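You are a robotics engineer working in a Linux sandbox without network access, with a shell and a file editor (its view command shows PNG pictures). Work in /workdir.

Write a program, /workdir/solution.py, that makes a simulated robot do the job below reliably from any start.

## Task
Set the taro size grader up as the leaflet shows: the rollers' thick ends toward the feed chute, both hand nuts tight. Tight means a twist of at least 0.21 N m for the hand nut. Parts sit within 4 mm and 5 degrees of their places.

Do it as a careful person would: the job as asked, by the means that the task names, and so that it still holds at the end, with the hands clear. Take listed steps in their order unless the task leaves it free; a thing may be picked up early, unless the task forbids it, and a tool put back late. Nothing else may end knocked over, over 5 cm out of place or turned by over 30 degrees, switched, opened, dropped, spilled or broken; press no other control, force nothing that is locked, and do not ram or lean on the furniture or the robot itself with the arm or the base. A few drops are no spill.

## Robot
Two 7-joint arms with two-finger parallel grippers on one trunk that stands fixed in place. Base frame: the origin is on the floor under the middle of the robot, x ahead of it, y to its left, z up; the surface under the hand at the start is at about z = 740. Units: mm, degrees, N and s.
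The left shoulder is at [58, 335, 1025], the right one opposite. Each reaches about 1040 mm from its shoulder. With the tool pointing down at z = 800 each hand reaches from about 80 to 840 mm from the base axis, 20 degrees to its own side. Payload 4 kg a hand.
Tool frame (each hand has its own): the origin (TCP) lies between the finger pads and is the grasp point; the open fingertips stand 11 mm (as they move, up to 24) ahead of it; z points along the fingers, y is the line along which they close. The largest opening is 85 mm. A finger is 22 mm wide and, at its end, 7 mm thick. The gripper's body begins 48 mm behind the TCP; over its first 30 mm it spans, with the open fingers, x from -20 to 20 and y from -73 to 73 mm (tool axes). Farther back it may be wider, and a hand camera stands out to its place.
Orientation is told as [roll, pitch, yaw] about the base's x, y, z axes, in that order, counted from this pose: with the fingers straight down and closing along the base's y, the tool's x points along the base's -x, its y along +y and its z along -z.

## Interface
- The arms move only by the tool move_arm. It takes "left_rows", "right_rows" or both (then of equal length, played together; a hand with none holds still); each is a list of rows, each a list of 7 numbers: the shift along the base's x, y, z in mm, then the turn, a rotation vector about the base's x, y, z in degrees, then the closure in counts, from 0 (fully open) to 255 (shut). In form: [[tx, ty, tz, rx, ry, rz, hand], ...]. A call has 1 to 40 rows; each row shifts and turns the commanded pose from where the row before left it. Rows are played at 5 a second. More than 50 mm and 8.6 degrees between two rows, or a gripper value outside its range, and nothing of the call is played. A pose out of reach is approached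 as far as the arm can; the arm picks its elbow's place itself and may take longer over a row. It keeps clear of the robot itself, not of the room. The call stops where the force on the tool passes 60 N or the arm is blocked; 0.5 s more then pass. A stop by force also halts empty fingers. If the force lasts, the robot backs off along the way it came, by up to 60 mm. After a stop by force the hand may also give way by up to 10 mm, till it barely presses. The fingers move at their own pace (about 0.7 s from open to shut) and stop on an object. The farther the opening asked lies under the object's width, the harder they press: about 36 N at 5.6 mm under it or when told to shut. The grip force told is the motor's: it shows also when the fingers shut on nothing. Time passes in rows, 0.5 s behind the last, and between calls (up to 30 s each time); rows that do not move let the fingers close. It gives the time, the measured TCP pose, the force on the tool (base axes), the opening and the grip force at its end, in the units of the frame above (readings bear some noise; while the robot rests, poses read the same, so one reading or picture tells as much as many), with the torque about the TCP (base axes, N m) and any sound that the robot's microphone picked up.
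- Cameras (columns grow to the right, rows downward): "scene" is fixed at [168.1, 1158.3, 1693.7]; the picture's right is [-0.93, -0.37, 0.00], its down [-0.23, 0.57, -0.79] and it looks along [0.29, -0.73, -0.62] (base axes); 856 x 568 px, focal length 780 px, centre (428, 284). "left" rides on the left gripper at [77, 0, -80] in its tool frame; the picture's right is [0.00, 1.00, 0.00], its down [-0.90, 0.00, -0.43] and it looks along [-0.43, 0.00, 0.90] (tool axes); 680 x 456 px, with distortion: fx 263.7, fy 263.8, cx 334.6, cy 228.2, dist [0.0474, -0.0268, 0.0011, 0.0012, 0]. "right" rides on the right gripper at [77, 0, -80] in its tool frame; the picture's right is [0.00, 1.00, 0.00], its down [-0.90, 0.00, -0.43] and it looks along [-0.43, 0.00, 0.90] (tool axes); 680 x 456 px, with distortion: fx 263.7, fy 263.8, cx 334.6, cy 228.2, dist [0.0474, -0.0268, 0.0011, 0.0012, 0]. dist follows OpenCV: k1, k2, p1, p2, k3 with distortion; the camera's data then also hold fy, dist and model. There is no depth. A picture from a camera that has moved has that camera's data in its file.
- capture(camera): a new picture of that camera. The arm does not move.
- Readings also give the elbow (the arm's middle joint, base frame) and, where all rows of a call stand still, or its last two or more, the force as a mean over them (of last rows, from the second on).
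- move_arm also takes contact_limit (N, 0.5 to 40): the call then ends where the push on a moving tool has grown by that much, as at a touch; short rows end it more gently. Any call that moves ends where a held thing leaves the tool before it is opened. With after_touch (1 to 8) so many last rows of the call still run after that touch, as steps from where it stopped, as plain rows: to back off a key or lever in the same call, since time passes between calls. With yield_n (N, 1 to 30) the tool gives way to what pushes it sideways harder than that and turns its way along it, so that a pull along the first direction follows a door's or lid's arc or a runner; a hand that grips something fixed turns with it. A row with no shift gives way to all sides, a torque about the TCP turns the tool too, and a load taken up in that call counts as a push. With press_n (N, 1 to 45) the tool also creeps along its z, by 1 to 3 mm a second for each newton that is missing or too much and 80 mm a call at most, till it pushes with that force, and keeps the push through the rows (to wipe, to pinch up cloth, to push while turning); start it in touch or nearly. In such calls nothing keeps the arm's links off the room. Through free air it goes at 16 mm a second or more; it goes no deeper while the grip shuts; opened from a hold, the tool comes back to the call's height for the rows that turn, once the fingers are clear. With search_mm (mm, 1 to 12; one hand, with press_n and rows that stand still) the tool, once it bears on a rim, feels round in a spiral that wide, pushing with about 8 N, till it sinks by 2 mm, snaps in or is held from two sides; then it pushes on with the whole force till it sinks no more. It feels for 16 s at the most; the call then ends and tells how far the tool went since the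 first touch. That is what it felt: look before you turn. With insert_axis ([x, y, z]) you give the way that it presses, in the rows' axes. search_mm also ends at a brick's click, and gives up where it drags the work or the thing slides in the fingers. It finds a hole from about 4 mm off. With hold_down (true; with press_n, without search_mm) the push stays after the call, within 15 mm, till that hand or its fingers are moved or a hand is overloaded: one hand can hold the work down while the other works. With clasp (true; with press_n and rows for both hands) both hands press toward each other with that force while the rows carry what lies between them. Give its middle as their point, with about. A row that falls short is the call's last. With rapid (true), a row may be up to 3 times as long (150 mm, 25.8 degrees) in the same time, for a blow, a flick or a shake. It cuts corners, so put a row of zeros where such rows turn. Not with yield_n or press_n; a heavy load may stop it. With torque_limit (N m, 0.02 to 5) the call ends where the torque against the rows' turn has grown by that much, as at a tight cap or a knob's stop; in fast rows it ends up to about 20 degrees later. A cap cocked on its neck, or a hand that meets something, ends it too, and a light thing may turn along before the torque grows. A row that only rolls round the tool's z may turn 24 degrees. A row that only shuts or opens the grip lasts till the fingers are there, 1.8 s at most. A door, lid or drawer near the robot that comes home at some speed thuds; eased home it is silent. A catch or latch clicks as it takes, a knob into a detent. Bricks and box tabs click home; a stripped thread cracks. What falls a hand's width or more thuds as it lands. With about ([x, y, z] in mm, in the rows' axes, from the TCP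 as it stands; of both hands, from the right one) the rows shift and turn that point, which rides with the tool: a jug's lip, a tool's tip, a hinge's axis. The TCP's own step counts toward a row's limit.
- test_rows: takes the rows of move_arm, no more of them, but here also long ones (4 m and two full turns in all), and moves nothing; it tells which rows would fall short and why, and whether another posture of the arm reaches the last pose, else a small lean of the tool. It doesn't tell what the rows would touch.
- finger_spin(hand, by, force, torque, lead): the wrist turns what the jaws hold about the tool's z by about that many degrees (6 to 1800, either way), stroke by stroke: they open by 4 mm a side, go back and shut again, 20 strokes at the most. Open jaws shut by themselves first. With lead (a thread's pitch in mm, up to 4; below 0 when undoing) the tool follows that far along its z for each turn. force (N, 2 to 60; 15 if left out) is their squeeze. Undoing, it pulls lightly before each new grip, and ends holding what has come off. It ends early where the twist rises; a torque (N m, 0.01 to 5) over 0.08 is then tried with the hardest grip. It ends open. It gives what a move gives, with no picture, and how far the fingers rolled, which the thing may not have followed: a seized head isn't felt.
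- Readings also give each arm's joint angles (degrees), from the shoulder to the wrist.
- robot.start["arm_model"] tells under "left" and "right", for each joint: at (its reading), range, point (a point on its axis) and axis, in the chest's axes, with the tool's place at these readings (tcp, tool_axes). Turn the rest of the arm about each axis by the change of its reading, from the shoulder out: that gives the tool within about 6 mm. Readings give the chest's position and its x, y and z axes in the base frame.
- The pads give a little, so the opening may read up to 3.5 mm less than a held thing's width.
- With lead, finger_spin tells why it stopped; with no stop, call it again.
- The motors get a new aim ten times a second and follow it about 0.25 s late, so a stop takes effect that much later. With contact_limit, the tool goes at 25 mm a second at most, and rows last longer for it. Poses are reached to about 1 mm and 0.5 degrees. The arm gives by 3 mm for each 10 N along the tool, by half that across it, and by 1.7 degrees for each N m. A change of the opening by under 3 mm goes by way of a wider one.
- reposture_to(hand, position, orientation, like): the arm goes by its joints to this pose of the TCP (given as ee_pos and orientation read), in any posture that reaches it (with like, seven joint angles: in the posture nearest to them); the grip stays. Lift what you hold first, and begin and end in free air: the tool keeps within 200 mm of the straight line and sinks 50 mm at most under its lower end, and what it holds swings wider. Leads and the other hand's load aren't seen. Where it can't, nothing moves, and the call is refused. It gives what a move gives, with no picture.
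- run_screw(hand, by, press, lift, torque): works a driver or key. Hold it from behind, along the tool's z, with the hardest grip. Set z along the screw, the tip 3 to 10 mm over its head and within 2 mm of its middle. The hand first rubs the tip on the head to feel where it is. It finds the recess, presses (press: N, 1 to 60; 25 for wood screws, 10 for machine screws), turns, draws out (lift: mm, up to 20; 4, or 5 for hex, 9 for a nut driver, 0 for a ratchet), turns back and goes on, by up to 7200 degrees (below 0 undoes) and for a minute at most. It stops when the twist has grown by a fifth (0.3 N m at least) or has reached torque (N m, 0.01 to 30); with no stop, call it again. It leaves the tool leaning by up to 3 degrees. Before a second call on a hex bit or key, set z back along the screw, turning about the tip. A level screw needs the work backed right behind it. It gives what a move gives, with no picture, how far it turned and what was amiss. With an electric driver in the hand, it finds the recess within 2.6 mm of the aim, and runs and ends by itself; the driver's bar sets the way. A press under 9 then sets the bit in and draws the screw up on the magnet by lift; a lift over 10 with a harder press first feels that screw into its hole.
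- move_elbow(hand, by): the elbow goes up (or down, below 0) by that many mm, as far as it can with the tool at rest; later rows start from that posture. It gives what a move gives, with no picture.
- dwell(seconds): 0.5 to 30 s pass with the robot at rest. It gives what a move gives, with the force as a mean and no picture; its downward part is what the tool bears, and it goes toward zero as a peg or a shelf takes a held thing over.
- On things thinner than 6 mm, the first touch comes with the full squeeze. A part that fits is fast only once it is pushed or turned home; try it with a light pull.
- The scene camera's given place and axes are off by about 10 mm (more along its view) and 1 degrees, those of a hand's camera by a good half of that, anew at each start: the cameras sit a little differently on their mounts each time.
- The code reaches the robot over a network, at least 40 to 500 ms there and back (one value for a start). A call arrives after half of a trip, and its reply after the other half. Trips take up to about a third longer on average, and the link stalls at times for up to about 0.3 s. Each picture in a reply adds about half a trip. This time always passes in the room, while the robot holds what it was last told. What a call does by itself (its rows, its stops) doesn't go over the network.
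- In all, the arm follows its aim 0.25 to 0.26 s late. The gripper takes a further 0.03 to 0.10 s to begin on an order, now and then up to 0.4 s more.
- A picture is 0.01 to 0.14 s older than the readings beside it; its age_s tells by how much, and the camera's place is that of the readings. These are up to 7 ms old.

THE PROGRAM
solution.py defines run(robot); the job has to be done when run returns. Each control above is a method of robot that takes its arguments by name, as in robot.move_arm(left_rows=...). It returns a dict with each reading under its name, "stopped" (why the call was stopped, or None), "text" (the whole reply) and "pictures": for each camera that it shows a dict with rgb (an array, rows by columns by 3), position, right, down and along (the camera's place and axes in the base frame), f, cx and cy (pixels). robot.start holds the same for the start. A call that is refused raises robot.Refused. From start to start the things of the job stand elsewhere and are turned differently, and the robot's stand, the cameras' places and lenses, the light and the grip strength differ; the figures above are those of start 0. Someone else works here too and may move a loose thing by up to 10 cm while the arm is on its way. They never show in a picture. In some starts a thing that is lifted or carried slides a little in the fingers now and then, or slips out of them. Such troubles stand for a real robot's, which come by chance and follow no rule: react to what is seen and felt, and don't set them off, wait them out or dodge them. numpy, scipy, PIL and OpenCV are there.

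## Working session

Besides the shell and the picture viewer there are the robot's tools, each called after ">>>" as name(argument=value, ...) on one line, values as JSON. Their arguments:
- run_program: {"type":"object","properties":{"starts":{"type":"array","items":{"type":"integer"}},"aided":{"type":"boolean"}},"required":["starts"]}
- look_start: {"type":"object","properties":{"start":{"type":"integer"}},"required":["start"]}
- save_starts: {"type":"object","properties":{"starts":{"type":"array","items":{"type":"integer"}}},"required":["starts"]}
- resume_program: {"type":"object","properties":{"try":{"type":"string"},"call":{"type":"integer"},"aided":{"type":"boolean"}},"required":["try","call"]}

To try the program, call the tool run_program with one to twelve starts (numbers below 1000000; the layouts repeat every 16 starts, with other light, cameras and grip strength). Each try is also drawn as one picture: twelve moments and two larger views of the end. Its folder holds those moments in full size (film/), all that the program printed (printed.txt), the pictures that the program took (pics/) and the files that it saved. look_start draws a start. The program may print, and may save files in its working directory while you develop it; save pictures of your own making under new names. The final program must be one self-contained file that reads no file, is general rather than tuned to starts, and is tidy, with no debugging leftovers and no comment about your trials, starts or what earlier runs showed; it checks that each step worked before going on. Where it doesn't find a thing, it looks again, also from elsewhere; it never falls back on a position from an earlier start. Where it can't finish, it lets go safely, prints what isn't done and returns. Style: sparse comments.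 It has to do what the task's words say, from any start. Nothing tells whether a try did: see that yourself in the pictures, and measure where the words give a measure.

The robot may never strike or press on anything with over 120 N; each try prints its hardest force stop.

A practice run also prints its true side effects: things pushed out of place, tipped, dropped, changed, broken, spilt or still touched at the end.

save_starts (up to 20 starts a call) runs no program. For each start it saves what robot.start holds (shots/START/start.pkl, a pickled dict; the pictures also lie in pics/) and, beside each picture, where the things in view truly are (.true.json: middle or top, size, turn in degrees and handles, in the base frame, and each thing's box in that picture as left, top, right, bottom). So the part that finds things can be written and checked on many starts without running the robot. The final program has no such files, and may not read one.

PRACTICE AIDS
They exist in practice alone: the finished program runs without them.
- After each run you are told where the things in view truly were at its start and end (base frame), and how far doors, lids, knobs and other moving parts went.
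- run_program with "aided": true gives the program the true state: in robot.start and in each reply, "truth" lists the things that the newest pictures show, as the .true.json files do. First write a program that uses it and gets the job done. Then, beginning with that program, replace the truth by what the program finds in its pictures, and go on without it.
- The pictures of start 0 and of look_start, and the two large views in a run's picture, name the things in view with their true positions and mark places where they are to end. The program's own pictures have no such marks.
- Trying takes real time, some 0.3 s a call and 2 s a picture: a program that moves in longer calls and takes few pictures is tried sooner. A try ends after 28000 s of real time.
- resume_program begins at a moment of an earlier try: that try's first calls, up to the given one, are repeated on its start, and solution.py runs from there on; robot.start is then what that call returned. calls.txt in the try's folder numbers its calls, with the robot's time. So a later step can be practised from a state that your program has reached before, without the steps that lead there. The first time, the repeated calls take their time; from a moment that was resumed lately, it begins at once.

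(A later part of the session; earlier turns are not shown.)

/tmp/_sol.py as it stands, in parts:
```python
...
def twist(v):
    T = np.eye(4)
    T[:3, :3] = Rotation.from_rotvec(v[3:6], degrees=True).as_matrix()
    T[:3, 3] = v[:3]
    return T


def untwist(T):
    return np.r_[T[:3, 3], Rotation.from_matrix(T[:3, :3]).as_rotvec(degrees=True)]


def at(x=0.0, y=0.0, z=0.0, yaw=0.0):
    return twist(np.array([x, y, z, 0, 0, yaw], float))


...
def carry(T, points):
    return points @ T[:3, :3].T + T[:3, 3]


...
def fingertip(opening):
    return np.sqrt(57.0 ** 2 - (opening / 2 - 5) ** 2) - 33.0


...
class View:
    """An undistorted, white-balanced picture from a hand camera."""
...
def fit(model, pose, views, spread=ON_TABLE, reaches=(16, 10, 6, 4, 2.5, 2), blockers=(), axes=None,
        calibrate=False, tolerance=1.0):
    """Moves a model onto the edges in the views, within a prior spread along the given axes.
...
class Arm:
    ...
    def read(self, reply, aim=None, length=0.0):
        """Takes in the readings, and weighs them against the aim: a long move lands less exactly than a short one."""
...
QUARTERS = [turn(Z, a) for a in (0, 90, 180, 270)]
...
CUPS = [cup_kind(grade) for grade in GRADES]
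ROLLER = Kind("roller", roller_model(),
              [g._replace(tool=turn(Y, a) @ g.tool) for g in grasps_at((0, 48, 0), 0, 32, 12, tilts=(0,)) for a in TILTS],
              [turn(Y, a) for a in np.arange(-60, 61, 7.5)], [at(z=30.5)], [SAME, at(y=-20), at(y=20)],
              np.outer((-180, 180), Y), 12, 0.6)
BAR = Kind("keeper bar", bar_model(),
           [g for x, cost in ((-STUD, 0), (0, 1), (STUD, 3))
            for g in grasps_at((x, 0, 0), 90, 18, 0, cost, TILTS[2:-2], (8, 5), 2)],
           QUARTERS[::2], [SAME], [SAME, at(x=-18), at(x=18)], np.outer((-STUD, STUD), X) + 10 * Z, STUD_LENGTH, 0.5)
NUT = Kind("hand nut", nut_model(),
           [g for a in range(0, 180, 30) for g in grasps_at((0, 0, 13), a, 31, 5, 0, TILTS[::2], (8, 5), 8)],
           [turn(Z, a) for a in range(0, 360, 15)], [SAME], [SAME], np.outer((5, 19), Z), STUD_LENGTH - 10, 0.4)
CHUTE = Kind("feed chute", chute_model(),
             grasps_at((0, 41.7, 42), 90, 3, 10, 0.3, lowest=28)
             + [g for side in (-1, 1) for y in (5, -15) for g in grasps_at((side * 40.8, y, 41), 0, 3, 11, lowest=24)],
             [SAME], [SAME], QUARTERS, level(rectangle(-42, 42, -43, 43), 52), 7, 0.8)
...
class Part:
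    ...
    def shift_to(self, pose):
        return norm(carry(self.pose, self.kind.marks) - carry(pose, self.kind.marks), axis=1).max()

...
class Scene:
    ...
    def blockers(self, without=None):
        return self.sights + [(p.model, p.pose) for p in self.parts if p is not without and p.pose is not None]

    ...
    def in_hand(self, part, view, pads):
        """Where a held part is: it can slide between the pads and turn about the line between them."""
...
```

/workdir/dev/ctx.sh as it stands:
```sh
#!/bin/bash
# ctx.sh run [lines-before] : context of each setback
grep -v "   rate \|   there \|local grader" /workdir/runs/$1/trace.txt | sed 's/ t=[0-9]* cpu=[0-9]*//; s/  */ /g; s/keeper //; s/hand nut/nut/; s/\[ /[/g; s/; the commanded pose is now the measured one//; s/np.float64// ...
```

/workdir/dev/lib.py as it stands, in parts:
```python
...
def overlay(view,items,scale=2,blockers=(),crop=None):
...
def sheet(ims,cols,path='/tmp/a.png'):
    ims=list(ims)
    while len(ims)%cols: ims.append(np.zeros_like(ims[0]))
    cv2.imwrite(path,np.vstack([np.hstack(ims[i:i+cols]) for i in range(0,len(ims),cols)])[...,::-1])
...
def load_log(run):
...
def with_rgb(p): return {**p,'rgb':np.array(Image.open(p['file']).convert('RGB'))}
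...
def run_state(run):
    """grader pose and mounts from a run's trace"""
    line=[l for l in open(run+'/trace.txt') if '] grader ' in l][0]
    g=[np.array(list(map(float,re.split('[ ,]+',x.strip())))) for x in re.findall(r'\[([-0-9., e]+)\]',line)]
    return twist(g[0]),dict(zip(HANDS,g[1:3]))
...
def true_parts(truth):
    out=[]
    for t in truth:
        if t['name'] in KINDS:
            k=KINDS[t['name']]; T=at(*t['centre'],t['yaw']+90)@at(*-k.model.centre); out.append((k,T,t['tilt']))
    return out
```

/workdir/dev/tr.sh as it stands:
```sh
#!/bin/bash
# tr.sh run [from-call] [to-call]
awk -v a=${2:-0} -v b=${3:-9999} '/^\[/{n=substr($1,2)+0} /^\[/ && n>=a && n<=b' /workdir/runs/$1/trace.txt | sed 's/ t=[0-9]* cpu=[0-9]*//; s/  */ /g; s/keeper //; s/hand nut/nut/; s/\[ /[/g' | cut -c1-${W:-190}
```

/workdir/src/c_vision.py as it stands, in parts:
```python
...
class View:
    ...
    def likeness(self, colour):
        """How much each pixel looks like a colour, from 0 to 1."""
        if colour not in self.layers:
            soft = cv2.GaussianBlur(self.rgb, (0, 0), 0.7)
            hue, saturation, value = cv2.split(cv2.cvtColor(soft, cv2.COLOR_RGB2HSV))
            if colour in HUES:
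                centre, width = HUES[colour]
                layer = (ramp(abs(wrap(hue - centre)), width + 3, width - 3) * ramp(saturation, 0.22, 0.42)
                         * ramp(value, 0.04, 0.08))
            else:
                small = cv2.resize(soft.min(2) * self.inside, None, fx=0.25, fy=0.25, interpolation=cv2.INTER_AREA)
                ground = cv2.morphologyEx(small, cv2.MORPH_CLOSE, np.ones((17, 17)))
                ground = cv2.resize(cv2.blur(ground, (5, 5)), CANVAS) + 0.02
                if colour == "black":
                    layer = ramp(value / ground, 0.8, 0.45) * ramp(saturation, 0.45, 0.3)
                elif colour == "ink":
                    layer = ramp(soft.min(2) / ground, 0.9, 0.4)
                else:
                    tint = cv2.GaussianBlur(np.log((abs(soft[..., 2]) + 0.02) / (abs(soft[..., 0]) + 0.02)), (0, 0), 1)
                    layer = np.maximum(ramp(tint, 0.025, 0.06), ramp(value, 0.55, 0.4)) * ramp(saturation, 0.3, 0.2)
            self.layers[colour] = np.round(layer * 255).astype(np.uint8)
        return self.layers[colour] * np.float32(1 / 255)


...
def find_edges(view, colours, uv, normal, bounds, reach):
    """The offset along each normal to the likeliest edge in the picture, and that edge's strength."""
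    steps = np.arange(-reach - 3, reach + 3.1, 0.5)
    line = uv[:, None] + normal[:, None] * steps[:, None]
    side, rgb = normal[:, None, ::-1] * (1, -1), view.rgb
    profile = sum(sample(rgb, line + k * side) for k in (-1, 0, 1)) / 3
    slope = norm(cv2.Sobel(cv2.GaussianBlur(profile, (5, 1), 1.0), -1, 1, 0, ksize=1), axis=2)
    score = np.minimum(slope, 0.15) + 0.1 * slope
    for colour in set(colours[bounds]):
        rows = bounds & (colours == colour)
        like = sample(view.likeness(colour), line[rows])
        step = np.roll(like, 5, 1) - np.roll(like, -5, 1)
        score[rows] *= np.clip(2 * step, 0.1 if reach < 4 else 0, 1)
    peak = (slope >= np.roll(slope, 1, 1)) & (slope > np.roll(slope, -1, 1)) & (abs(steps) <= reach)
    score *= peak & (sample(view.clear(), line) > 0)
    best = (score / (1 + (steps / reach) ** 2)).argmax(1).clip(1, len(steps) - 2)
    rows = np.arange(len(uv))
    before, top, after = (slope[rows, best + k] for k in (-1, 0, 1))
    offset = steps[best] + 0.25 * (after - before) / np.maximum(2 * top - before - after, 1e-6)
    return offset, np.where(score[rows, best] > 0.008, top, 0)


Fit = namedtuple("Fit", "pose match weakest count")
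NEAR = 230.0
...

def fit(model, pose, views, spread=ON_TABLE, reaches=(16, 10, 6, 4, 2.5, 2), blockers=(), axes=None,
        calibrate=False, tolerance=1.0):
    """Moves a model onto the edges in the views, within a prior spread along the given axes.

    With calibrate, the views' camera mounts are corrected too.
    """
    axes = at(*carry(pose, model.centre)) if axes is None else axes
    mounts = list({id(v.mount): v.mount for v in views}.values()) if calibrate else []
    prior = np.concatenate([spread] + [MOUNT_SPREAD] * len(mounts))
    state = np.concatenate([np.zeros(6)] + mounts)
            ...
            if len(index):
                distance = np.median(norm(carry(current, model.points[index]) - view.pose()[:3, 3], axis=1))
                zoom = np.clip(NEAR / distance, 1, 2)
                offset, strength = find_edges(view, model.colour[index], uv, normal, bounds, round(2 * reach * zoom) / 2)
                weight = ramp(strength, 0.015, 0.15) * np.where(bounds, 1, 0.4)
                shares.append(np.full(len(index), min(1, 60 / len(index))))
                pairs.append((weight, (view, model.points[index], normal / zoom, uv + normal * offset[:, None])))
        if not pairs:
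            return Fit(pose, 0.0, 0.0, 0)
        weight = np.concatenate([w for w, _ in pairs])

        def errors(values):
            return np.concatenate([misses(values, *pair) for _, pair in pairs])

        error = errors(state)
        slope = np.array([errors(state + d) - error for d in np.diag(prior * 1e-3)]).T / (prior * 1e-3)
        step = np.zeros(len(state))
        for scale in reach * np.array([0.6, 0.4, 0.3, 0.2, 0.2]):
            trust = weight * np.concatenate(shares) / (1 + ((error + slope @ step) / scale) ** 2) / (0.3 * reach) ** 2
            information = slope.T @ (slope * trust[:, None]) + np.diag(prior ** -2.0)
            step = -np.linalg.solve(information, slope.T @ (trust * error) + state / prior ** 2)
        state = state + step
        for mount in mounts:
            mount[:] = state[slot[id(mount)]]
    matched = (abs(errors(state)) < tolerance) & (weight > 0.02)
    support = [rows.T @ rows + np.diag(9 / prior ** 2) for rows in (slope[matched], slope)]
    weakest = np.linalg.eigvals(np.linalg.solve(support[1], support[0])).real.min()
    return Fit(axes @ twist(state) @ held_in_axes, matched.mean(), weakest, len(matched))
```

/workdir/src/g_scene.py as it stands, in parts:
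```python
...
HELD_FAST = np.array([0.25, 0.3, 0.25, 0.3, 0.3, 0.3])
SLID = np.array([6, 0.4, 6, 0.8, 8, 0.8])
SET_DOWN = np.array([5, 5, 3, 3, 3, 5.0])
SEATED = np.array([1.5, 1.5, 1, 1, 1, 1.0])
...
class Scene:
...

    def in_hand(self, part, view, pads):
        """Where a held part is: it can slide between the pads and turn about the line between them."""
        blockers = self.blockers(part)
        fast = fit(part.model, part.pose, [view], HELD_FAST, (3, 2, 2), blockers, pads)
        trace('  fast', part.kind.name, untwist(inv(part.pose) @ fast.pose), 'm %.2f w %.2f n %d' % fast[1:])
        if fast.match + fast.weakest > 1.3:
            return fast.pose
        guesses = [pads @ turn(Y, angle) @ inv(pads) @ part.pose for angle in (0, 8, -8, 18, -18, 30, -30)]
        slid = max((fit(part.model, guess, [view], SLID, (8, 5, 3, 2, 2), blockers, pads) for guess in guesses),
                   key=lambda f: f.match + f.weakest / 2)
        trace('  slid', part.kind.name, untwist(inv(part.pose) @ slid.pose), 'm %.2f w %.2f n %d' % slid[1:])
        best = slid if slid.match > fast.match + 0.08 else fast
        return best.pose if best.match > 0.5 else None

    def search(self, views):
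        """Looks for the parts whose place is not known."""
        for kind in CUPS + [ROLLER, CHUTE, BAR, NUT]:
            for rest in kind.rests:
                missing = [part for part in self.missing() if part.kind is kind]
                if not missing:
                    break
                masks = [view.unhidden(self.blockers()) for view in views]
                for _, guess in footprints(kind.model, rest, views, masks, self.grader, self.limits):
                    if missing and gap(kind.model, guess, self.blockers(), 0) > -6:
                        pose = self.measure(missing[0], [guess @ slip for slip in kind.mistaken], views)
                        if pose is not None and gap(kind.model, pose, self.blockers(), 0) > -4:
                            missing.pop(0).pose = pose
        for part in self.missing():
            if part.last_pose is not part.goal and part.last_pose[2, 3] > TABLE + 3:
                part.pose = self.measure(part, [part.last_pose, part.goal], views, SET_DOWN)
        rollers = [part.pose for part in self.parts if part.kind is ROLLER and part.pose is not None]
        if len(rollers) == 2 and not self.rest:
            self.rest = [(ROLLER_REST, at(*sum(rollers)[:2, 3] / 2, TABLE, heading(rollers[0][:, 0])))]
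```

```bash
cd /workdir && python3 - <<'EOF'
exec(open('dev/lib.py').read())
L=load_log('runs/016_start40')
for n in (128,129,130,131,132,138):
    r=L[n][2]; print(n,L[n][0],[ (t['name'],t['centre'],t['yaw'],t['tilt']) for t in r.get('truth',[]) if 'yellow' in t['name']], r.get('right_ee_pos'), r.get('left_ee_pos'))
print(L[138][2]['truth'][0])
EOF
W=150 dev/tr.sh 016_start40 118 160 | grep -v "rate\|there"
```

```text
128 move_arm [('yellow grade cup', [697.0, 65.0, 834.0], -90.0, 1)] [638.8, 64.4, 874.3] [289.5, 399.5, 1061.5]
129 move_arm [('yellow grade cup', [696.0, 66.0, 834.0], -90.0, 1)] [638.5, 65.2, 874.0] [289.5, 399.5, 1061.5]
130 capture [('yellow grade cup', [696.0, 66.0, 834.0], -90.0, 1)] None None
131 move_arm [('yellow grade cup', [695.0, 67.0, 834.0], -90.0, 1)] [637.3, 65.8, 874.2] [289.5, 399.5, 1061.5]
132 move_arm [('yellow grade cup', [695.0, 67.0, 774.0], -90.0, 0)] [637.3, 66.0, 814.4] [289.5, 399.5, 1061.5]
138 capture [('yellow grade cup', [696.0, 67.0, 833.0], -90.0, 1)] None None
{'name': 'green grade cup', 'centre': [732.0, -238.0, 768.0], 'size': [78.0, 118.0, 56.0], 'yaw': -112.0, 'tilt': 0, 'foot_top_z': [740.0, 796.0]}
[120] fast yellow cup [-0.31 0.47 -0.13 -0.01 0.11 0.31] m 0.44 w 0.35 n 225
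[120] slid yellow cup [-0.87 2.15 -1.79 1.72 0.48 -0.17] m 0.61 w 0.27 n 228
[120] local grader [-0.45 0.5 0.04] prior [-0.56 0.37 -0. ] 0.7931034482758621 203
[124] over [0.52 -0.23 0.81] [-0.01 -0.28 -0.19] [-0.8 -1.1 2.2]
[125] down [0.32 -0.13 10.81] [-0.01 -0.28 -0.19] [-0.6 -0.6 1.8] [0.12, -0.14, -0.01]
[126] yielded [0.32 -0.13 10.81] [-0.01 -0.28 -0.19] [-1.3 -0.1 3. ] [0.13, -0.16, 0.02]
[130] fast yellow cup [-0.32 0.13 -0.22 0.21 0.17 -0.07] m 0.62 w 0.37 n 228
[130] slid yellow cup [-0.29 -0.02 -3.32 0.84 0.26 0.11] m 0.61 w 0.26 n 227
[130] local grader [-0.22 0.49 0.07] prior [-0.56 0.37 -0. ] 0.7658536585365854 205
[132] over [-0.14 0.09 0.52] [-0.14 0.33 -0.1 ] [0.2 -0.5 1.3]
[133] down [-0.14 0.19 10.42] [-0.14 0.33 -0.1 ] [0. -0.8 2.2] [0.09, 0.08, -0.02]
[134] yielded [-0.24 0.29 10.32] [-0.14 0.33 -0.1 ] [-0.7 -0.2 2.5] [0.1, 0.03, 0.0]
[138] fast yellow cup [-0.18 0.11 -0.13 0.12 0.11 -0.05] m 0.63 w 0.37 n 229
[138] slid yellow cup [-0.18 -0.12 -3.47 0.7 0.3 0.19] m 0.61 w 0.21 n 228
[138] local grader [-0.48 0.44 0.11] prior [-0.56 0.37 -0. ] 0.7669902912621359 206
[139] over [0.21 -0.31 1.02] [-0.14 0.26 -0.04] [-0.8 0.2 2.3]
[140] down [0.11 -0.51 11.12] [-0.14 0.16 -0.04] [1.1 1.1 0.1] [0.03, 0.03, -0.03]
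[141] yielded [0.21 -0.51 11.02] [-0.14 0.26 -0.04] [0.1 -0.5 2.8] [0.09, 0.04, -0.01]
[143] SETBACK it does not go in
[148] fast yellow cup [-0.13 0.09 -0.21 0.13 0.16 -0.05] m 0.62 w 0.32 n 229
[148] slid yellow cup [0.22 -1.28 -9.59 -0.7 0.12 0.41] m 0.96 w 0.87 n 233
[152] fast yellow cup [-0.01 -0.07 0.02 0.07 0. -0.02] m 0.93 w 0.84 n 233
[155] opened 10.0 [-0.2 0.7 0.2]
[158] PLAN yellow cup left seat (385,-91,795 y179 l0,0) -> (637,67,801 y90 l0,0) 22
```

```bash
cd /workdir && cat > dev/held.py <<'EOF'
import sys
exec(open('dev/lib.py').read())
def true_pose(truth,kind,near):
    c=[(norm(carry(T,k.model.centre)-near),T) for k,T,t in true_parts(truth) if k is kind]
    return min(c,key=lambda p:p[0])[1]
if __name__=='__main__':
  ims=[]
  for a in sys.argv[1:]:
    run,n=a.split(':'); run='runs/'+run; n=int(n); G,M=run_state(run); L=load_log(run)
    r=L[n][2]; h=L[n][1]['camera']; last=[x[2] for x in L[:n] if x[0]!='capture'][-1]
    v=View(with_rgb(r['pictures'][h]),M[h],last[h+'_grip_width'])
    T=true_pose(r['truth'],BAR,v.tool[:3,3]); f=fit(BAR.model,T,[v],np.array([1,1,1,.5,.5,.5]),(3,2,2))
    print(a,untwist(inv(T)@f.pose),f[1:])
    ims.append(overlay(v,[(BAR.model,f.pose)],2,crop=(500,700)))
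  sheet(ims,3)
EOF
OMP_NUM_THREADS=1 python3 dev/held.py 016_start35:254 016_start37:285 016_start46:266
```

```text
016_start35:254 [ 0.33  0.91 -0.17 -0.03  0.01  0.07] (np.float64(0.5086206896551724), np.float64(0.2971594536609842), 116)
016_start37:285 [ 0.17  0.48 -0.3  -0.01 -0.06 -0.08] (np.float64(0.5217391304347826), np.float64(0.31121677459940444), 115)
016_start46:266 [-0.15  0.16  0.02 -0.   -0.02  0.29] (np.float64(0.5217391304347826), np.float64(0.3159936956669839), 115)
```

View /tmp/a.png

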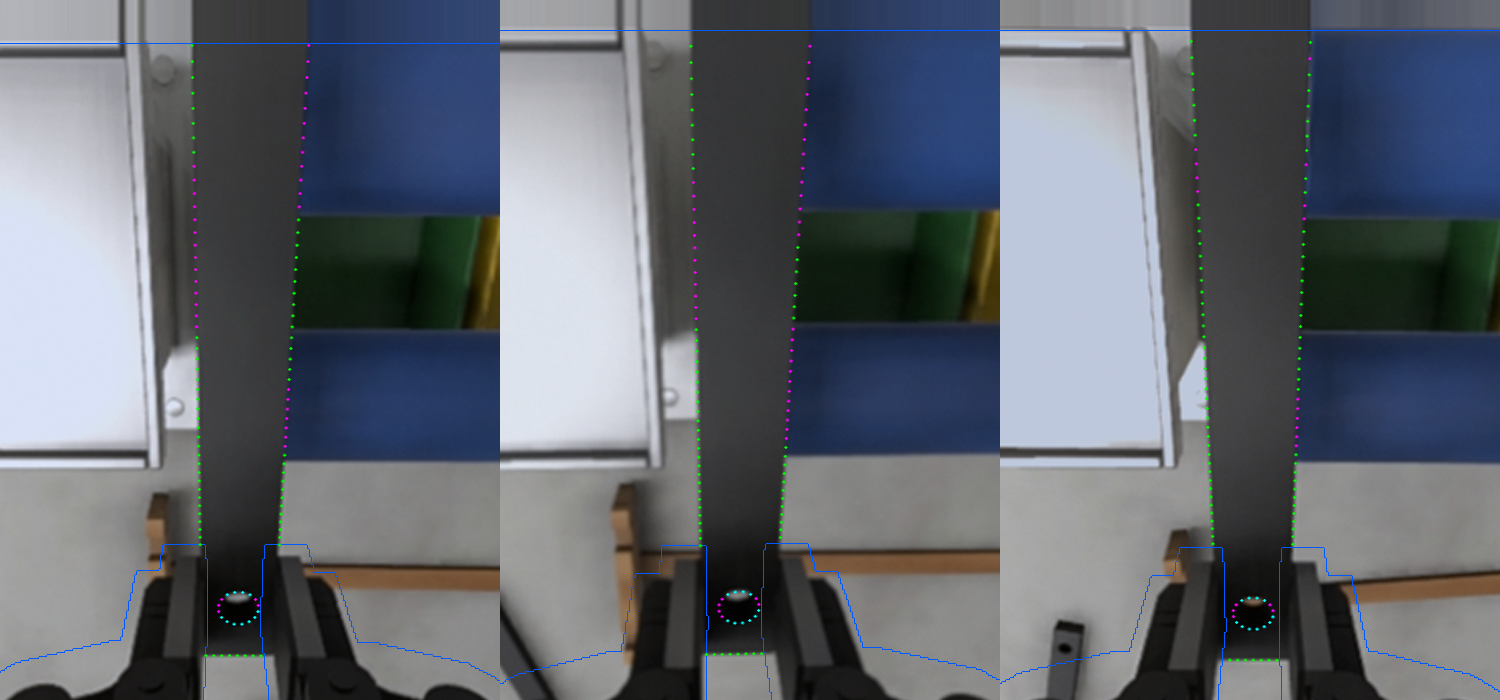

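```bash
cd /workdir && W=150 dev/ctx.sh 016_start39 4 3; echo; W=150 dev/tr.sh 016_start37 143 225 | grep -v "rate\|there\|local" | cut -c1-150; echo; W=150 dev/ctx.sh 016_start47 3 3
```

```text
[285] VERIFY bar 0.73 0.7
[293] PLAN nut left seat (332,41,771 y-122 l0,0) -> (624,103,906 y-179 l0,0) 47
[301] at grasp [-0.42 0.02 -0.22 -0.1 0.1 0.01]
[302] closed 0.0 [-0.3 -0.1 -1.1] [-0.42 0.02 -0.22 -0.1 0.1 0.01]
[303] SETBACK the fingers did not close on it

[144] at grasp [0.18 0.95 -0.05 -0. 0.1 0.18]
[145] closed 2.8 [-0.2 0.1 0.7] [0.18 0.95 -0.05 -0. 0.1 0.18]
[147] lifted 2.8 [0.1 0.5 -0.2] [-0.01, -0.02, 0.0]
[149] fast green cup [-0.19 -0.18 0.05 -0.02 -0.1 0.16] m 0.51 w 0.47 n 189
[149] slid green cup [-0.03 -0.17 0.33 -0.02 -0.73 -0.28] m 0.70 w 0.37 n 189
[152] opened 10.0 [0.2 -0.4 -0.7]
[155] PLAN green cup left seat (523,-151,795 y0 l0,-14) -> (637,149,801 y90 l14,0) 22
[165] at grasp [0.6 -1.12 0.22 0.07 0.2 0.27]
[167] closed 2.7 [-0.2 0.2 0.6] [0.43 -1.02 -0.04 -0.06 0.2 -0.21]
[169] lifted 2.7 [0.3 0. 0.1] [0.06, 0.0, 0.01]
[171] fast green cup [0.09 -0.61 0.02 -0.01 0. -0.47] m 0.74 w 0.59 n 224
[174] over [-0.07 0.04 0.9 ] [0.22 -0.09 0.08] [-0.2 -0.5 -0.1]
[176] down [-0.47 -0.26 0.3 ] [0.22 -0.09 0.08] [-0.3 0.5 2.9] [-0.02, 0.06, -0.03]
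[177] opened 9.9 [-0.3 -0.5 0.1]
[182] VERIFY green cup 0.71 1.5
[188] PLAN roller left seat (477,131,781 y89 l0,0) -> (726,73,868 y90 l0,-14) 52
[192] at grasp [-0.12 -0.8 0.5 -0.39 0.05 0.04]
[193] closed 31.1 [0.5 0.4 -0.1] [-0.12 -0.8 0.5 -0.39 0.05 0.04]
[195] lifted 0.2 [0.3 -0.3 0. ] [-0.01, 0.06, 0.03]
[196] * move_arm {} stopped in row 1 (left hand): the held thing left the tool; the commanded pose is now the measured one
[196] SETBACK stopped in row 1 (left hand): the held thing left the tool; the commanded pose is now the measured one
[204] PLAN roller left seat (549,130,781 y-90 l0,0) -> (726,73,868 y-89 l0,-14) 52
[211] at grasp [-0.31 0.4 0.7 0.17 -0.06 -0.11]
[212] closed 31.4 [0.5 -0.1 0.6] [-0.31 0.4 0.7 0.17 -0.06 -0.11]
[214] lifted 31.4 [-0.5 -0.6 -4.4] [0.02, 0.04, -0.02]
[216] fast roller [0.41 -0.02 0.12 0.31 -0. -0.07] m 0.97 w 0.98 n 113

[256] lifted 17.9 [-0.7 -0.4 -0.2] [0.02, 0.01, 0.02]
[258] fast bar [0.08 -0.53 -0.05 -0.01 -0.02 -0.15] m 0.49 w 0.35 n 115
[258] slid bar [-0.28 -0.61 0.19 -0.05 -0.73 -0.19] m 0.50 w 0.10 n 115
[258] SETBACK it is not in the fingers as it was
```

```bash
cd /workdir && cp -r src /tmp/src_016 && cat > dev/mkheld.py <<'EOF'
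# collects views of held parts, with the truth, into /tmp/held.pkl
exec(open('dev/lib.py').read())
out=[]
for run in sorted(glob.glob('runs/016_*')):
    G,M=run_state(run); L=load_log(run); seen=set()
    for line in open(run+'/trace.txt'):
        m=re.match(r'\[(\d+) .*?\]\s+fast ([a-z ]+?) \[',line)
        if not m or m[1] in seen: continue
        seen.add(m[1]); n=int(m[1]); r=L[n][2]
        if L[n][0]!='capture': continue
        h=L[n][1]['camera']; last=[x[2] for x in L[:n] if x[0]!='capture'][-1]
        out.append(dict(name=f'{run[-2:]}:{n}',kind=m[2],pic=r['pictures'][h],mount=M[h],w=last[h+'_grip_width'],truth=r['truth'],G=G))
pickle.dump(out,open('/tmp/held.pkl','wb')); print(len(out))
EOF
OMP_NUM_THREADS=1 python3 dev/mkheld.py
cat > dev/bheld.py <<'EOF'
import sys,time
exec(open('dev/lib.py').read())
def trace(*a): pass
H=pickle.load(open('/tmp/held.pkl','rb')); rng=np.random.default_rng(0); res={}
ALL={k.name:k for k in CUPS+[ROLLER,BAR,NUT,CHUTE]}
part_of=int(sys.argv[1]); t0=time.time()
for i,d in enumerate(H):
    if i%2!=part_of or (len(sys.argv)>2 and sys.argv[2] not in d['kind']): continue
    v=View(with_rgb(d['pic']),d['mount'],d['w']); kind=ALL[d['kind']]; tp=true_parts(d['truth'])
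    c=[(norm(carry(T,k.model.centre)-v.tool[:3,3]),j) for j,(k,T,t) in enumerate(tp) if k is kind]
    if not c: continue
    j=min(c)[1]; T=tp[j][1]
    if kind is CHUTE or kind is ROLLER:
        T=max((fit(kind.model,T@q,[v],np.array([1,1,1,1,1,1.]),(4,3,2)) for q in QUARTERS[::1 if kind is CHUTE else 2]),key=lambda f:f.match*f.count).pose
    sc=Scene(dict(left=d['G'],right=d['G'])); part=[p for p in sc.parts if p.kind is kind][0]
    sc.sights+= [(k.model,P) for jj,(k,P,t) in enumerate(tp) if jj!=j and k is not ROLLER and k is not CHUTE]
    ref=fit(kind.model,T,[v],np.array([1,1,1,.7,.7,.7]),(4,3,2,2),sc.blockers()); T=ref.pose
    w={'roller':32,'keeper bar':18,'hand nut':31}.get(kind.name,3); pads=v.tool@at(z=fingertip(w)-10)
    row=[]
    for size in (0,4,8,12):
        a=rng.uniform(-60,60); dv=np.r_[size*np.sin(np.radians(a)),0,size*np.cos(np.radians(a)),0,rng.normal()*size*.4*(kind is not ROLLER),0]
        noise=rng.normal(size=6)*[.3,.2,.3,.1,.1,.1]
        part.pose=pads@inv(twist(dv+noise))@inv(pads)@T
        P=sc.in_hand(part,v,pads); part.pose=T
        e=99 if P is None else part.shift_to(P); row.append(e)
        res.setdefault((kind.name.split()[-1],size),[]).append(e)
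    if max(row)>2.5: print(d['name'],kind.name,'ref %.2f %.2f'%ref[1:3],np.array(row).round(1))
for k,e in sorted(res.items()): e=np.array(e); print(k,len(e),'none',(e==99).sum(),'bad',((e>2.5)&(e<99)).sum(),'med %.2f'%np.median(e),end=' | ' if k[1]<12 else '\n')
print('time',time.time()-t0)
EOF
(OMP_NUM_THREADS=1 python3 dev/bheld.py 0 > /tmp/b0.txt 2>&1 &  OMP_NUM_THREADS=1 python3 dev/bheld.py 1 > /tmp/b1.txt 2>&1; wait); tail -n 6 /tmp/b0.txt /tmp/b1.txt
```

```text
120
==> /tmp/b0.txt <==
('bar', 0) 13 none 1 bad 0 med 0.46 | ('bar', 4) 13 none 0 bad 11 med 6.10 | ('bar', 8) 13 none 1 bad 4 med 2.03 | ('bar', 12) 13 none 4 bad 5 med 4.78
('chute', 0) 4 none 0 bad 0 med 0.48 | ('chute', 4) 4 none 0 bad 0 med 0.23 | ('chute', 8) 4 none 0 bad 0 med 0.33 | ('chute', 12) 4 none 1 bad 1 med 2.30
('cup', 0) 24 none 0 bad 0 med 0.30 | ('cup', 4) 24 none 0 bad 1 med 0.53 | ('cup', 8) 24 none 0 bad 6 med 0.72 | ('cup', 12) 24 none 2 bad 14 med 9.72
('nut', 0) 10 none 0 bad 0 med 0.23 | ('nut', 4) 10 none 0 bad 5 med 2.27 | ('nut', 8) 10 none 0 bad 0 med 0.58 | ('nut', 12) 10 none 1 bad 0 med 0.69
('roller', 0) 9 none 0 bad 0 med 0.42 | ('roller', 4) 9 none 0 bad 5 med 4.24 | ('roller', 8) 9 none 0 bad 1 med 0.29 | ('roller', 12) 9 none 0 bad 4 med 0.95
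time 136.56643295288086

==> /tmp/b1.txt <==
('bar', 0) 18 none 2 bad 0 med 0.37 | ('bar', 4) 18 none 1 bad 13 med 4.14 | ('bar', 8) 18 none 2 bad 9 med 3.26 | ('bar', 12) 18 none 1 bad 9 med 4.22
('chute', 0) 4 none 0 bad 0 med 0.40 | ('chute', 4) 4 none 0 bad 1 med 0.22 | ('chute', 8) 4 none 0 bad 0 med 0.42 | ('chute', 12) 4 none 0 bad 3 med 8.53
('cup', 0) 21 none 0 bad 0 med 0.31 | ('cup', 4) 21 none 0 bad 0 med 0.43 | ('cup', 8) 21 none 0 bad 6 med 0.85 | ('cup', 12) 21 none 2 bad 13 med 9.69
('nut', 0) 8 none 0 bad 0 med 0.24 | ('nut', 4) 8 none 0 bad 5 med 3.17 | ('nut', 8) 8 none 0 bad 1 med 0.61 | ('nut', 12) 8 none 1 bad 0 med 0.63
('roller', 0) 9 none 0 bad 0 med 0.45 | ('roller', 4) 9 none 0 bad 3 med 0.56 | ('roller', 8) 9 none 0 bad 1 med 0.52 | ('roller', 12) 9 none 0 bad 4 med 0.57
time 133.9170515537262
```

```bash
cd /workdir && python3 - <<'EOF'
import re
p='src/c_vision.py'; s=open(p).read()
s=s.replace('''                small = cv2.resize(soft.min(2) * self.inside, None, fx=0.25, fy=0.25, interpolation=cv2.INTER_AREA)
''','''                light = (value if colour == "black" else soft.min(2)) * self.inside
                small = cv2.resize(light, None, fx=0.25, fy=0.25, interpolation=cv2.INTER_AREA)
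''')
s=s.replace("score[rows] *= np.clip(2 * step, 0.1 if reach < 4 else 0, 1)","score[rows] *= np.clip(2 * step, 0.25 if reach < 4 else 0, 1)")
s=s.replace('Fit = namedtuple("Fit", "pose match weakest count")','Fit = namedtuple("Fit", "pose match weakest count closeness")')
s=s.replace("return Fit(pose, 0.0, 0.0, 0)","return Fit(pose, 0.0, 0.0, 0, 0.0)")
s=s.replace('''    matched = (abs(errors(state)) < tolerance) & (weight > 0.02)
''','''    error = np.where(weight > 0.02, abs(errors(state)), np.inf)
    matched = error < tolerance
''')
s=s.replace("return Fit(axes @ twist(state) @ held_in_axes, matched.mean(), weakest, len(matched))","return Fit(axes @ twist(state) @ held_in_axes, matched.mean(), weakest, len(error), np.exp(-error ** 2).mean())")
open(p,'w').write(s)
p='src/g_scene.py'; s=open(p).read()
a=s.index("    def in_hand("); b=s.index("    def search(")
s=s[:a]+'''    def in_hand(self, part, view, pads):
        """Where a held part is: it can slide between the pads and turn about the line between them."""
        blockers = self.blockers(part)
        fast = fit(part.model, part.pose, [view], HELD_FAST, (3, 2, 2), blockers, pads)
        trace('  fast', part.kind.name, untwist(inv(part.pose) @ fast.pose), 'm %.2f w %.2f n %d c %.2f' % fast[1:])

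        def merit(found):
            return (found.closeness + found.weakest / 4) * min(1, (found.count + 1) / (0.75 * fast.count + 1))

        best, bar = fast, merit(fast) + 0.05
        for x, z, angle in SLIDES:
            if bar < 1.05:
                guess = pads @ twist(np.array([x, 0, z, 0, angle, 0])) @ inv(pads) @ part.pose
                slid = fit(part.model, guess, [view], SLID, (6, 4, 3, 2, 2), blockers, pads)
                if merit(slid) > bar:
                    best, bar = slid, merit(slid)
        if best is not fast: trace('  slid', part.kind.name, untwist(inv(part.pose) @ best.pose), 'm %.2f w %.2f n %d c %.2f' % best[1:])
        return best.pose if best.match > 0.5 else None

'''+s[b:]
s=s.replace("SET_DOWN = np","SLIDES = ([(x, z, 0) for z in (0, 5, 10, 15) for x in (0, 6, -6)]\n          + [(0, z, angle) for angle in (7, -7, 15, -15, 28, -28) for z in (0, 8)])\nSET_DOWN = np")
open(p,'w').write(s)
EOF
cat > dev/bh.sh <<'EOF'
(OMP_NUM_THREADS=1 python3 dev/bheld.py 0 $1 > /tmp/b0.txt 2>&1 &  OMP_NUM_THREADS=1 python3 dev/bheld.py 1 $1 > /tmp/b1.txt 2>&1; wait); cat /tmp/b0.txt /tmp/b1.txt | sed "s/'//g"
EOF
bash dev/bh.sh
```

```text
32:242 keeper bar ref 0.68 0.44 [0.4 3.1 2.3 3. ]
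35:259 keeper bar ref 0.86 0.82 [0.5 2.4 0.1 5. ]
36:249 keeper bar ref 0.72 0.61 [0.8 4.  0.8 2.1]
37:309 keeper bar ref 0.81 0.79 [0.7 3.9 1.4 1.7]
37:341 keeper bar ref 0.93 0.67 [0.1 5.2 5.3 3.8]
37:359 keeper bar ref 0.96 0.78 [0.2 4.1 2.8 2.8]
40:407 keeper bar ref 0.96 0.89 [0.3 4.6 4.2 4.6]
46:114 yellow cup ref 0.97 0.77 [ 0.2  0.6  0.5 11.1]
46:266 keeper bar ref 0.71 0.63 [0.5 4.4 1.  0.6]
(bar, 0) 13 none 0 bad 0 med 0.46 | (bar, 4) 13 none 0 bad 7 med 3.11 | (bar, 8) 13 none 0 bad 3 med 1.39 | (bar, 12) 13 none 0 bad 5 med 1.69
(chute, 0) 4 none 0 bad 0 med 0.47 | (chute, 4) 4 none 0 bad 0 med 0.23 | (chute, 8) 4 none 0 bad 0 med 0.25 | (chute, 12) 4 none 0 bad 0 med 0.32
(cup, 0) 24 none 0 bad 0 med 0.30 | (cup, 4) 24 none 0 bad 0 med 0.45 | (cup, 8) 24 none 0 bad 0 med 0.42 | (cup, 12) 24 none 0 bad 1 med 0.46
(nut, 0) 10 none 0 bad 0 med 0.23 | (nut, 4) 10 none 0 bad 0 med 0.40 | (nut, 8) 10 none 0 bad 0 med 0.53 | (nut, 12) 10 none 0 bad 0 med 0.46
(roller, 0) 9 none 0 bad 0 med 0.42 | (roller, 4) 9 none 0 bad 0 med 0.36 | (roller, 8) 9 none 0 bad 0 med 0.30 | (roller, 12) 9 none 0 bad 0 med 0.36
time 236.4532434940338
35:254 keeper bar ref 0.78 0.73 [0.2 1.6 1.  2.8]
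35:315 keeper bar ref 0.97 0.84 [0.4 3.7 3.4 3.4]
36:277 keeper bar ref 1.00 1.00 [0.3 4.3 2.2 1.9]
37:149 green cup ref 0.66 0.50 [0.2 0.4 2.7 0.4]
37:292 keeper bar ref 0.98 0.94 [0.4 1.5 1.8 2.7]
37:339 keeper bar ref 0.82 0.34 [7.1 6.8 4.5 4.2]
37:357 keeper bar ref 0.94 0.75 [0.1 5.1 5.1 4.9]
37:389 keeper bar ref 0.97 0.93 [0.2 4.  0.6 0.9]
40:416 keeper bar ref 0.95 0.88 [0.3 4.6 3.2 2.9]
42:292 keeper bar ref 0.99 0.95 [0.4 1.5 3.1 0.3]
46:126 yellow cup ref 0.96 0.77 [ 0.2  0.6  0.5 11.3]
46:298 keeper bar ref 0.98 0.92 [0.6 2.9 3.  2.9]
47:265 keeper bar ref 0.97 0.94 [0.5 4.4 8.2 1.8]
47:312 keeper bar ref 0.96 0.92 [0.5 3.7 0.9 1.3]
(bar, 0) 18 none 0 bad 1 med 0.37 | (bar, 4) 18 none 0 bad 9 med 2.52 | (bar, 8) 18 none 0 bad 7 med 1.81 | (bar, 12) 18 none 0 bad 7 med 1.87
(chute, 0) 4 none 0 bad 0 med 0.40 | (chute, 4) 4 none 0 bad 0 med 0.15 | (chute, 8) 4 none 0 bad 0 med 0.41 | (chute, 12) 4 none 0 bad 0 med 0.19
(cup, 0) 21 none 0 bad 0 med 0.31 | (cup, 4) 21 none 0 bad 0 med 0.43 | (cup, 8) 21 none 0 bad 1 med 0.28 | (cup, 12) 21 none 0 bad 1 med 0.45
(nut, 0) 8 none 0 bad 0 med 0.27 | (nut, 4) 8 none 0 bad 0 med 0.59 | (nut, 8) 8 none 0 bad 0 med 0.64 | (nut, 12) 8 none 0 bad 0 med 0.63
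(roller, 0) 9 none 0 bad 0 med 0.45 | (roller, 4) 9 none 0 bad 0 med 0.29 | (roller, 8) 9 none 0 bad 0 med 0.49 | (roller, 12) 9 none 0 bad 0 med 0.52
time 198.17692065238953
```

```bash
cd /workdir && python3 - <<'EOF'
p='src/g_scene.py'; s=open(p).read()
s=s.replace('''        def merit(found):
            return (found.closeness + found.weakest / 4) * min(1, (found.count + 1) / (0.75 * fast.count + 1))

        best, bar = fast, merit(fast) + 0.05
        for x, z, angle in SLIDES:
            if bar < 1.05:
''','''        def merit(found):
            return (found.closeness + found.weakest / 2) * min(1, (found.count + 1) / (0.75 * fast.count + 1))

        best, bar = fast, merit(fit(part.model, fast.pose, [view], SLID, (), blockers, pads)) + 0.06
        for x, z, angle in SLIDES:
            if bar < 1.3:
''')
open(p,'w').write(s)
p='src/c_vision.py'; s=open(p).read()
print(s[s.index("def fit("):s.index("def fit(")+300])
EOF
python3 - <<'EOF'
p='/workdir/src/g_scene.py'; s=open(p).read()
s=s.replace("merit(fit(part.model, fast.pose, [view], SLID, (), blockers, pads)) + 0.06","merit(fast) + 0.06")
open(p,'w').write(s)
p='/workdir/src/c_vision.py'; s=open(p).read()
s=s.replace("support = [rows.T @ rows + np.diag(9 / prior ** 2) for rows in (slope[matched], slope)]","support = [rows.T @ rows + np.diag(9 / (prior if judged is None else judged) ** 2) for rows in (slope[matched], slope)]")
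s=s.replace("calibrate=False, tolerance=1.0):","calibrate=False, tolerance=1.0, judged=None):")
open(p,'w').write(s)
p='/workdir/src/g_scene.py'; s=open(p).read()
s=s.replace("HELD_FAST, (3, 2, 2), blockers, pads)","HELD_FAST, (3, 2, 2), blockers, pads, judged=SLID)")
open(p,'w').write(s)
EOF
bash dev/bh.sh bar
```

```text
def fit(model, pose, views, spread=ON_TABLE, reaches=(16, 10, 6, 4, 2.5, 2), blockers=(), axes=None,
        calibrate=False, tolerance=1.0):
    """Moves a model onto the edges in the views, within a prior spread along the given axes.

    With calibrate, the views' camera mounts are corrected too.
32:242 keeper bar ref 0.68 0.44 [0.5 2.9 4.4 2.9]
35:282 keeper bar ref 0.88 0.82 [ 1.2  1.9  1.4 22. ]
36:249 keeper bar ref 0.72 0.61 [0.4 4.2 4.  0.9]
37:341 keeper bar ref 0.93 0.67 [5.4 5.1 5.5 3.4]
37:359 keeper bar ref 0.96 0.78 [4.4 4.3 4.3 4.1]
40:407 keeper bar ref 0.96 0.89 [0.5 2.7 3.4 1.9]
47:263 keeper bar ref 0.82 0.79 [0.4 0.8 1.8 2.8]
47:282 keeper bar ref 0.91 0.86 [ 2.   1.4  0.6 21.3]
(bar, 0) 13 none 0 bad 2 med 0.50 | (bar, 4) 13 none 0 bad 5 med 1.66 | (bar, 8) 13 none 0 bad 5 med 1.78 | (bar, 12) 13 none 0 bad 6 med 2.29
time 72.8986177444458
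35:254 keeper bar ref 0.78 0.73 [0.5 2.7 1.2 1.2]
35:315 keeper bar ref 0.97 0.84 [0.3 3.1 3.  4.6]
37:292 keeper bar ref 0.98 0.94 [0.4 1.8 2.3 2.7]
37:339 keeper bar ref 0.82 0.34 [7.3 7.2 6.6 6.9]
37:357 keeper bar ref 0.94 0.75 [5.  5.4 6.5 4.9]
46:298 keeper bar ref 0.98 0.92 [0.1 3.1 3.  3. ]
47:265 keeper bar ref 0.97 0.94 [0.8 5.6 1.4 1.9]
(bar, 0) 18 none 0 bad 2 med 0.41 | (bar, 4) 18 none 0 bad 6 med 1.74 | (bar, 8) 18 none 0 bad 4 med 1.38 | (bar, 12) 18 none 0 bad 5 med 1.21
time 44.82781529426575
```

```bash
cd /workdir && for s in 32 35 36 37 39 46 47; do grep -h " spin \[" runs/016_start$s/trace.txt | sed 's/.*spin \[//; s/\].*//' | awk '{printf "%s ",$3} END{print ""}'; done; grep -h -B3 " spin \[" runs/016_start32/trace.txt | cut -c1-250 | head -12
```

```text
5.11 2.51 0.81 1.21 1.31 4.09 2.89 1.39 1.49 1.39 
5.25 2.95 1.45 1.75 1.85 5.55 4.05 2.95 3.05 3.15 
5.36 2.96 0.86 1.06 1.16 5.71 3.51 1.01 1.01 1.01 
5.33 3.03 1.03 1.13 1.23 5.58 3.48 1.88 2.18 1.98 
4.46 2.16 0.56 0.66 0.66 4.69 3.79 1.69 2.29 3.19 
4.03 2.63 -0.07 -0.07 -0.07 5.05 2.95 0.75 0.85 1.15 
5.14 3.04 1.44 1.24 1.34 5.72 3.62 1.32 1.32 1.42 
[313 t=730 cpu=189] over [ 0.    0.2  -0.29] [-0.31 -0.11  0.21] [ 0.   0.  -0.1]
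[314 t=735 cpu=189] down [-0.2   0.    7.31] [-0.21 -0.11  0.21] [-0.1 -0.4  1.7] [0.05, 0.03, -0.01]
[315 t=784 cpu=189]    * finger_spin {'hand': 'left', 'by': 720, 'torque': 0.38, 'lead': 1.25} fingers rolled: 720.0 | strokes: 5
[315 t=784 cpu=189] spin [ 0.3  -0.2   5.11] 44.3 [0.  0.  0.5] 31.400000000000006
[316 t=843 cpu=189]    * finger_spin {'hand': 'left', 'by': 720, 'torque': 0.38, 'lead': 1.25} fingers rolled: 720.0 | strokes: 5
[316 t=843 cpu=189] spin [-0.7   0.    2.51] 44.3 [ 0.8  0.1 -0.2] 32.0
[317 t=902 cpu=189]    * finger_spin {'hand': 'left', 'by': 720, 'torque': 0.38, 'lead': 1.25} fingers rolled: 720.0 | strokes: 5
[317 t=902 cpu=189] spin [-0.9   0.3   0.81] 44.3 [ 1.   0.  -0.6] 31.900000000000006
[318 t=923 cpu=189]    * finger_spin {'hand': 'left', 'by': 720, 'torque': 0.38, 'lead': 1.25} fingers rolled: 11.0 | strokes: 2 | stopped: the twist at the wrist rose to the torque asked for
[318 t=923 cpu=189] spin [-0.7   0.5   1.21] 44.3 [ 0.  -0.4  1.1] 171.5
[319 t=935 cpu=189]    * finger_spin {'hand': 'left', 'by': 90, 'torque': 0.38, 'lead': 1.25} fingers rolled: 1.0 | strokes: 2 | stopped: the twist at the wrist rose to the torque asked for
[319 t=935 cpu=189] spin [-0.4   0.3   1.31] 44.3 [ 0.1 -0.6  0.4] 168.2
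```

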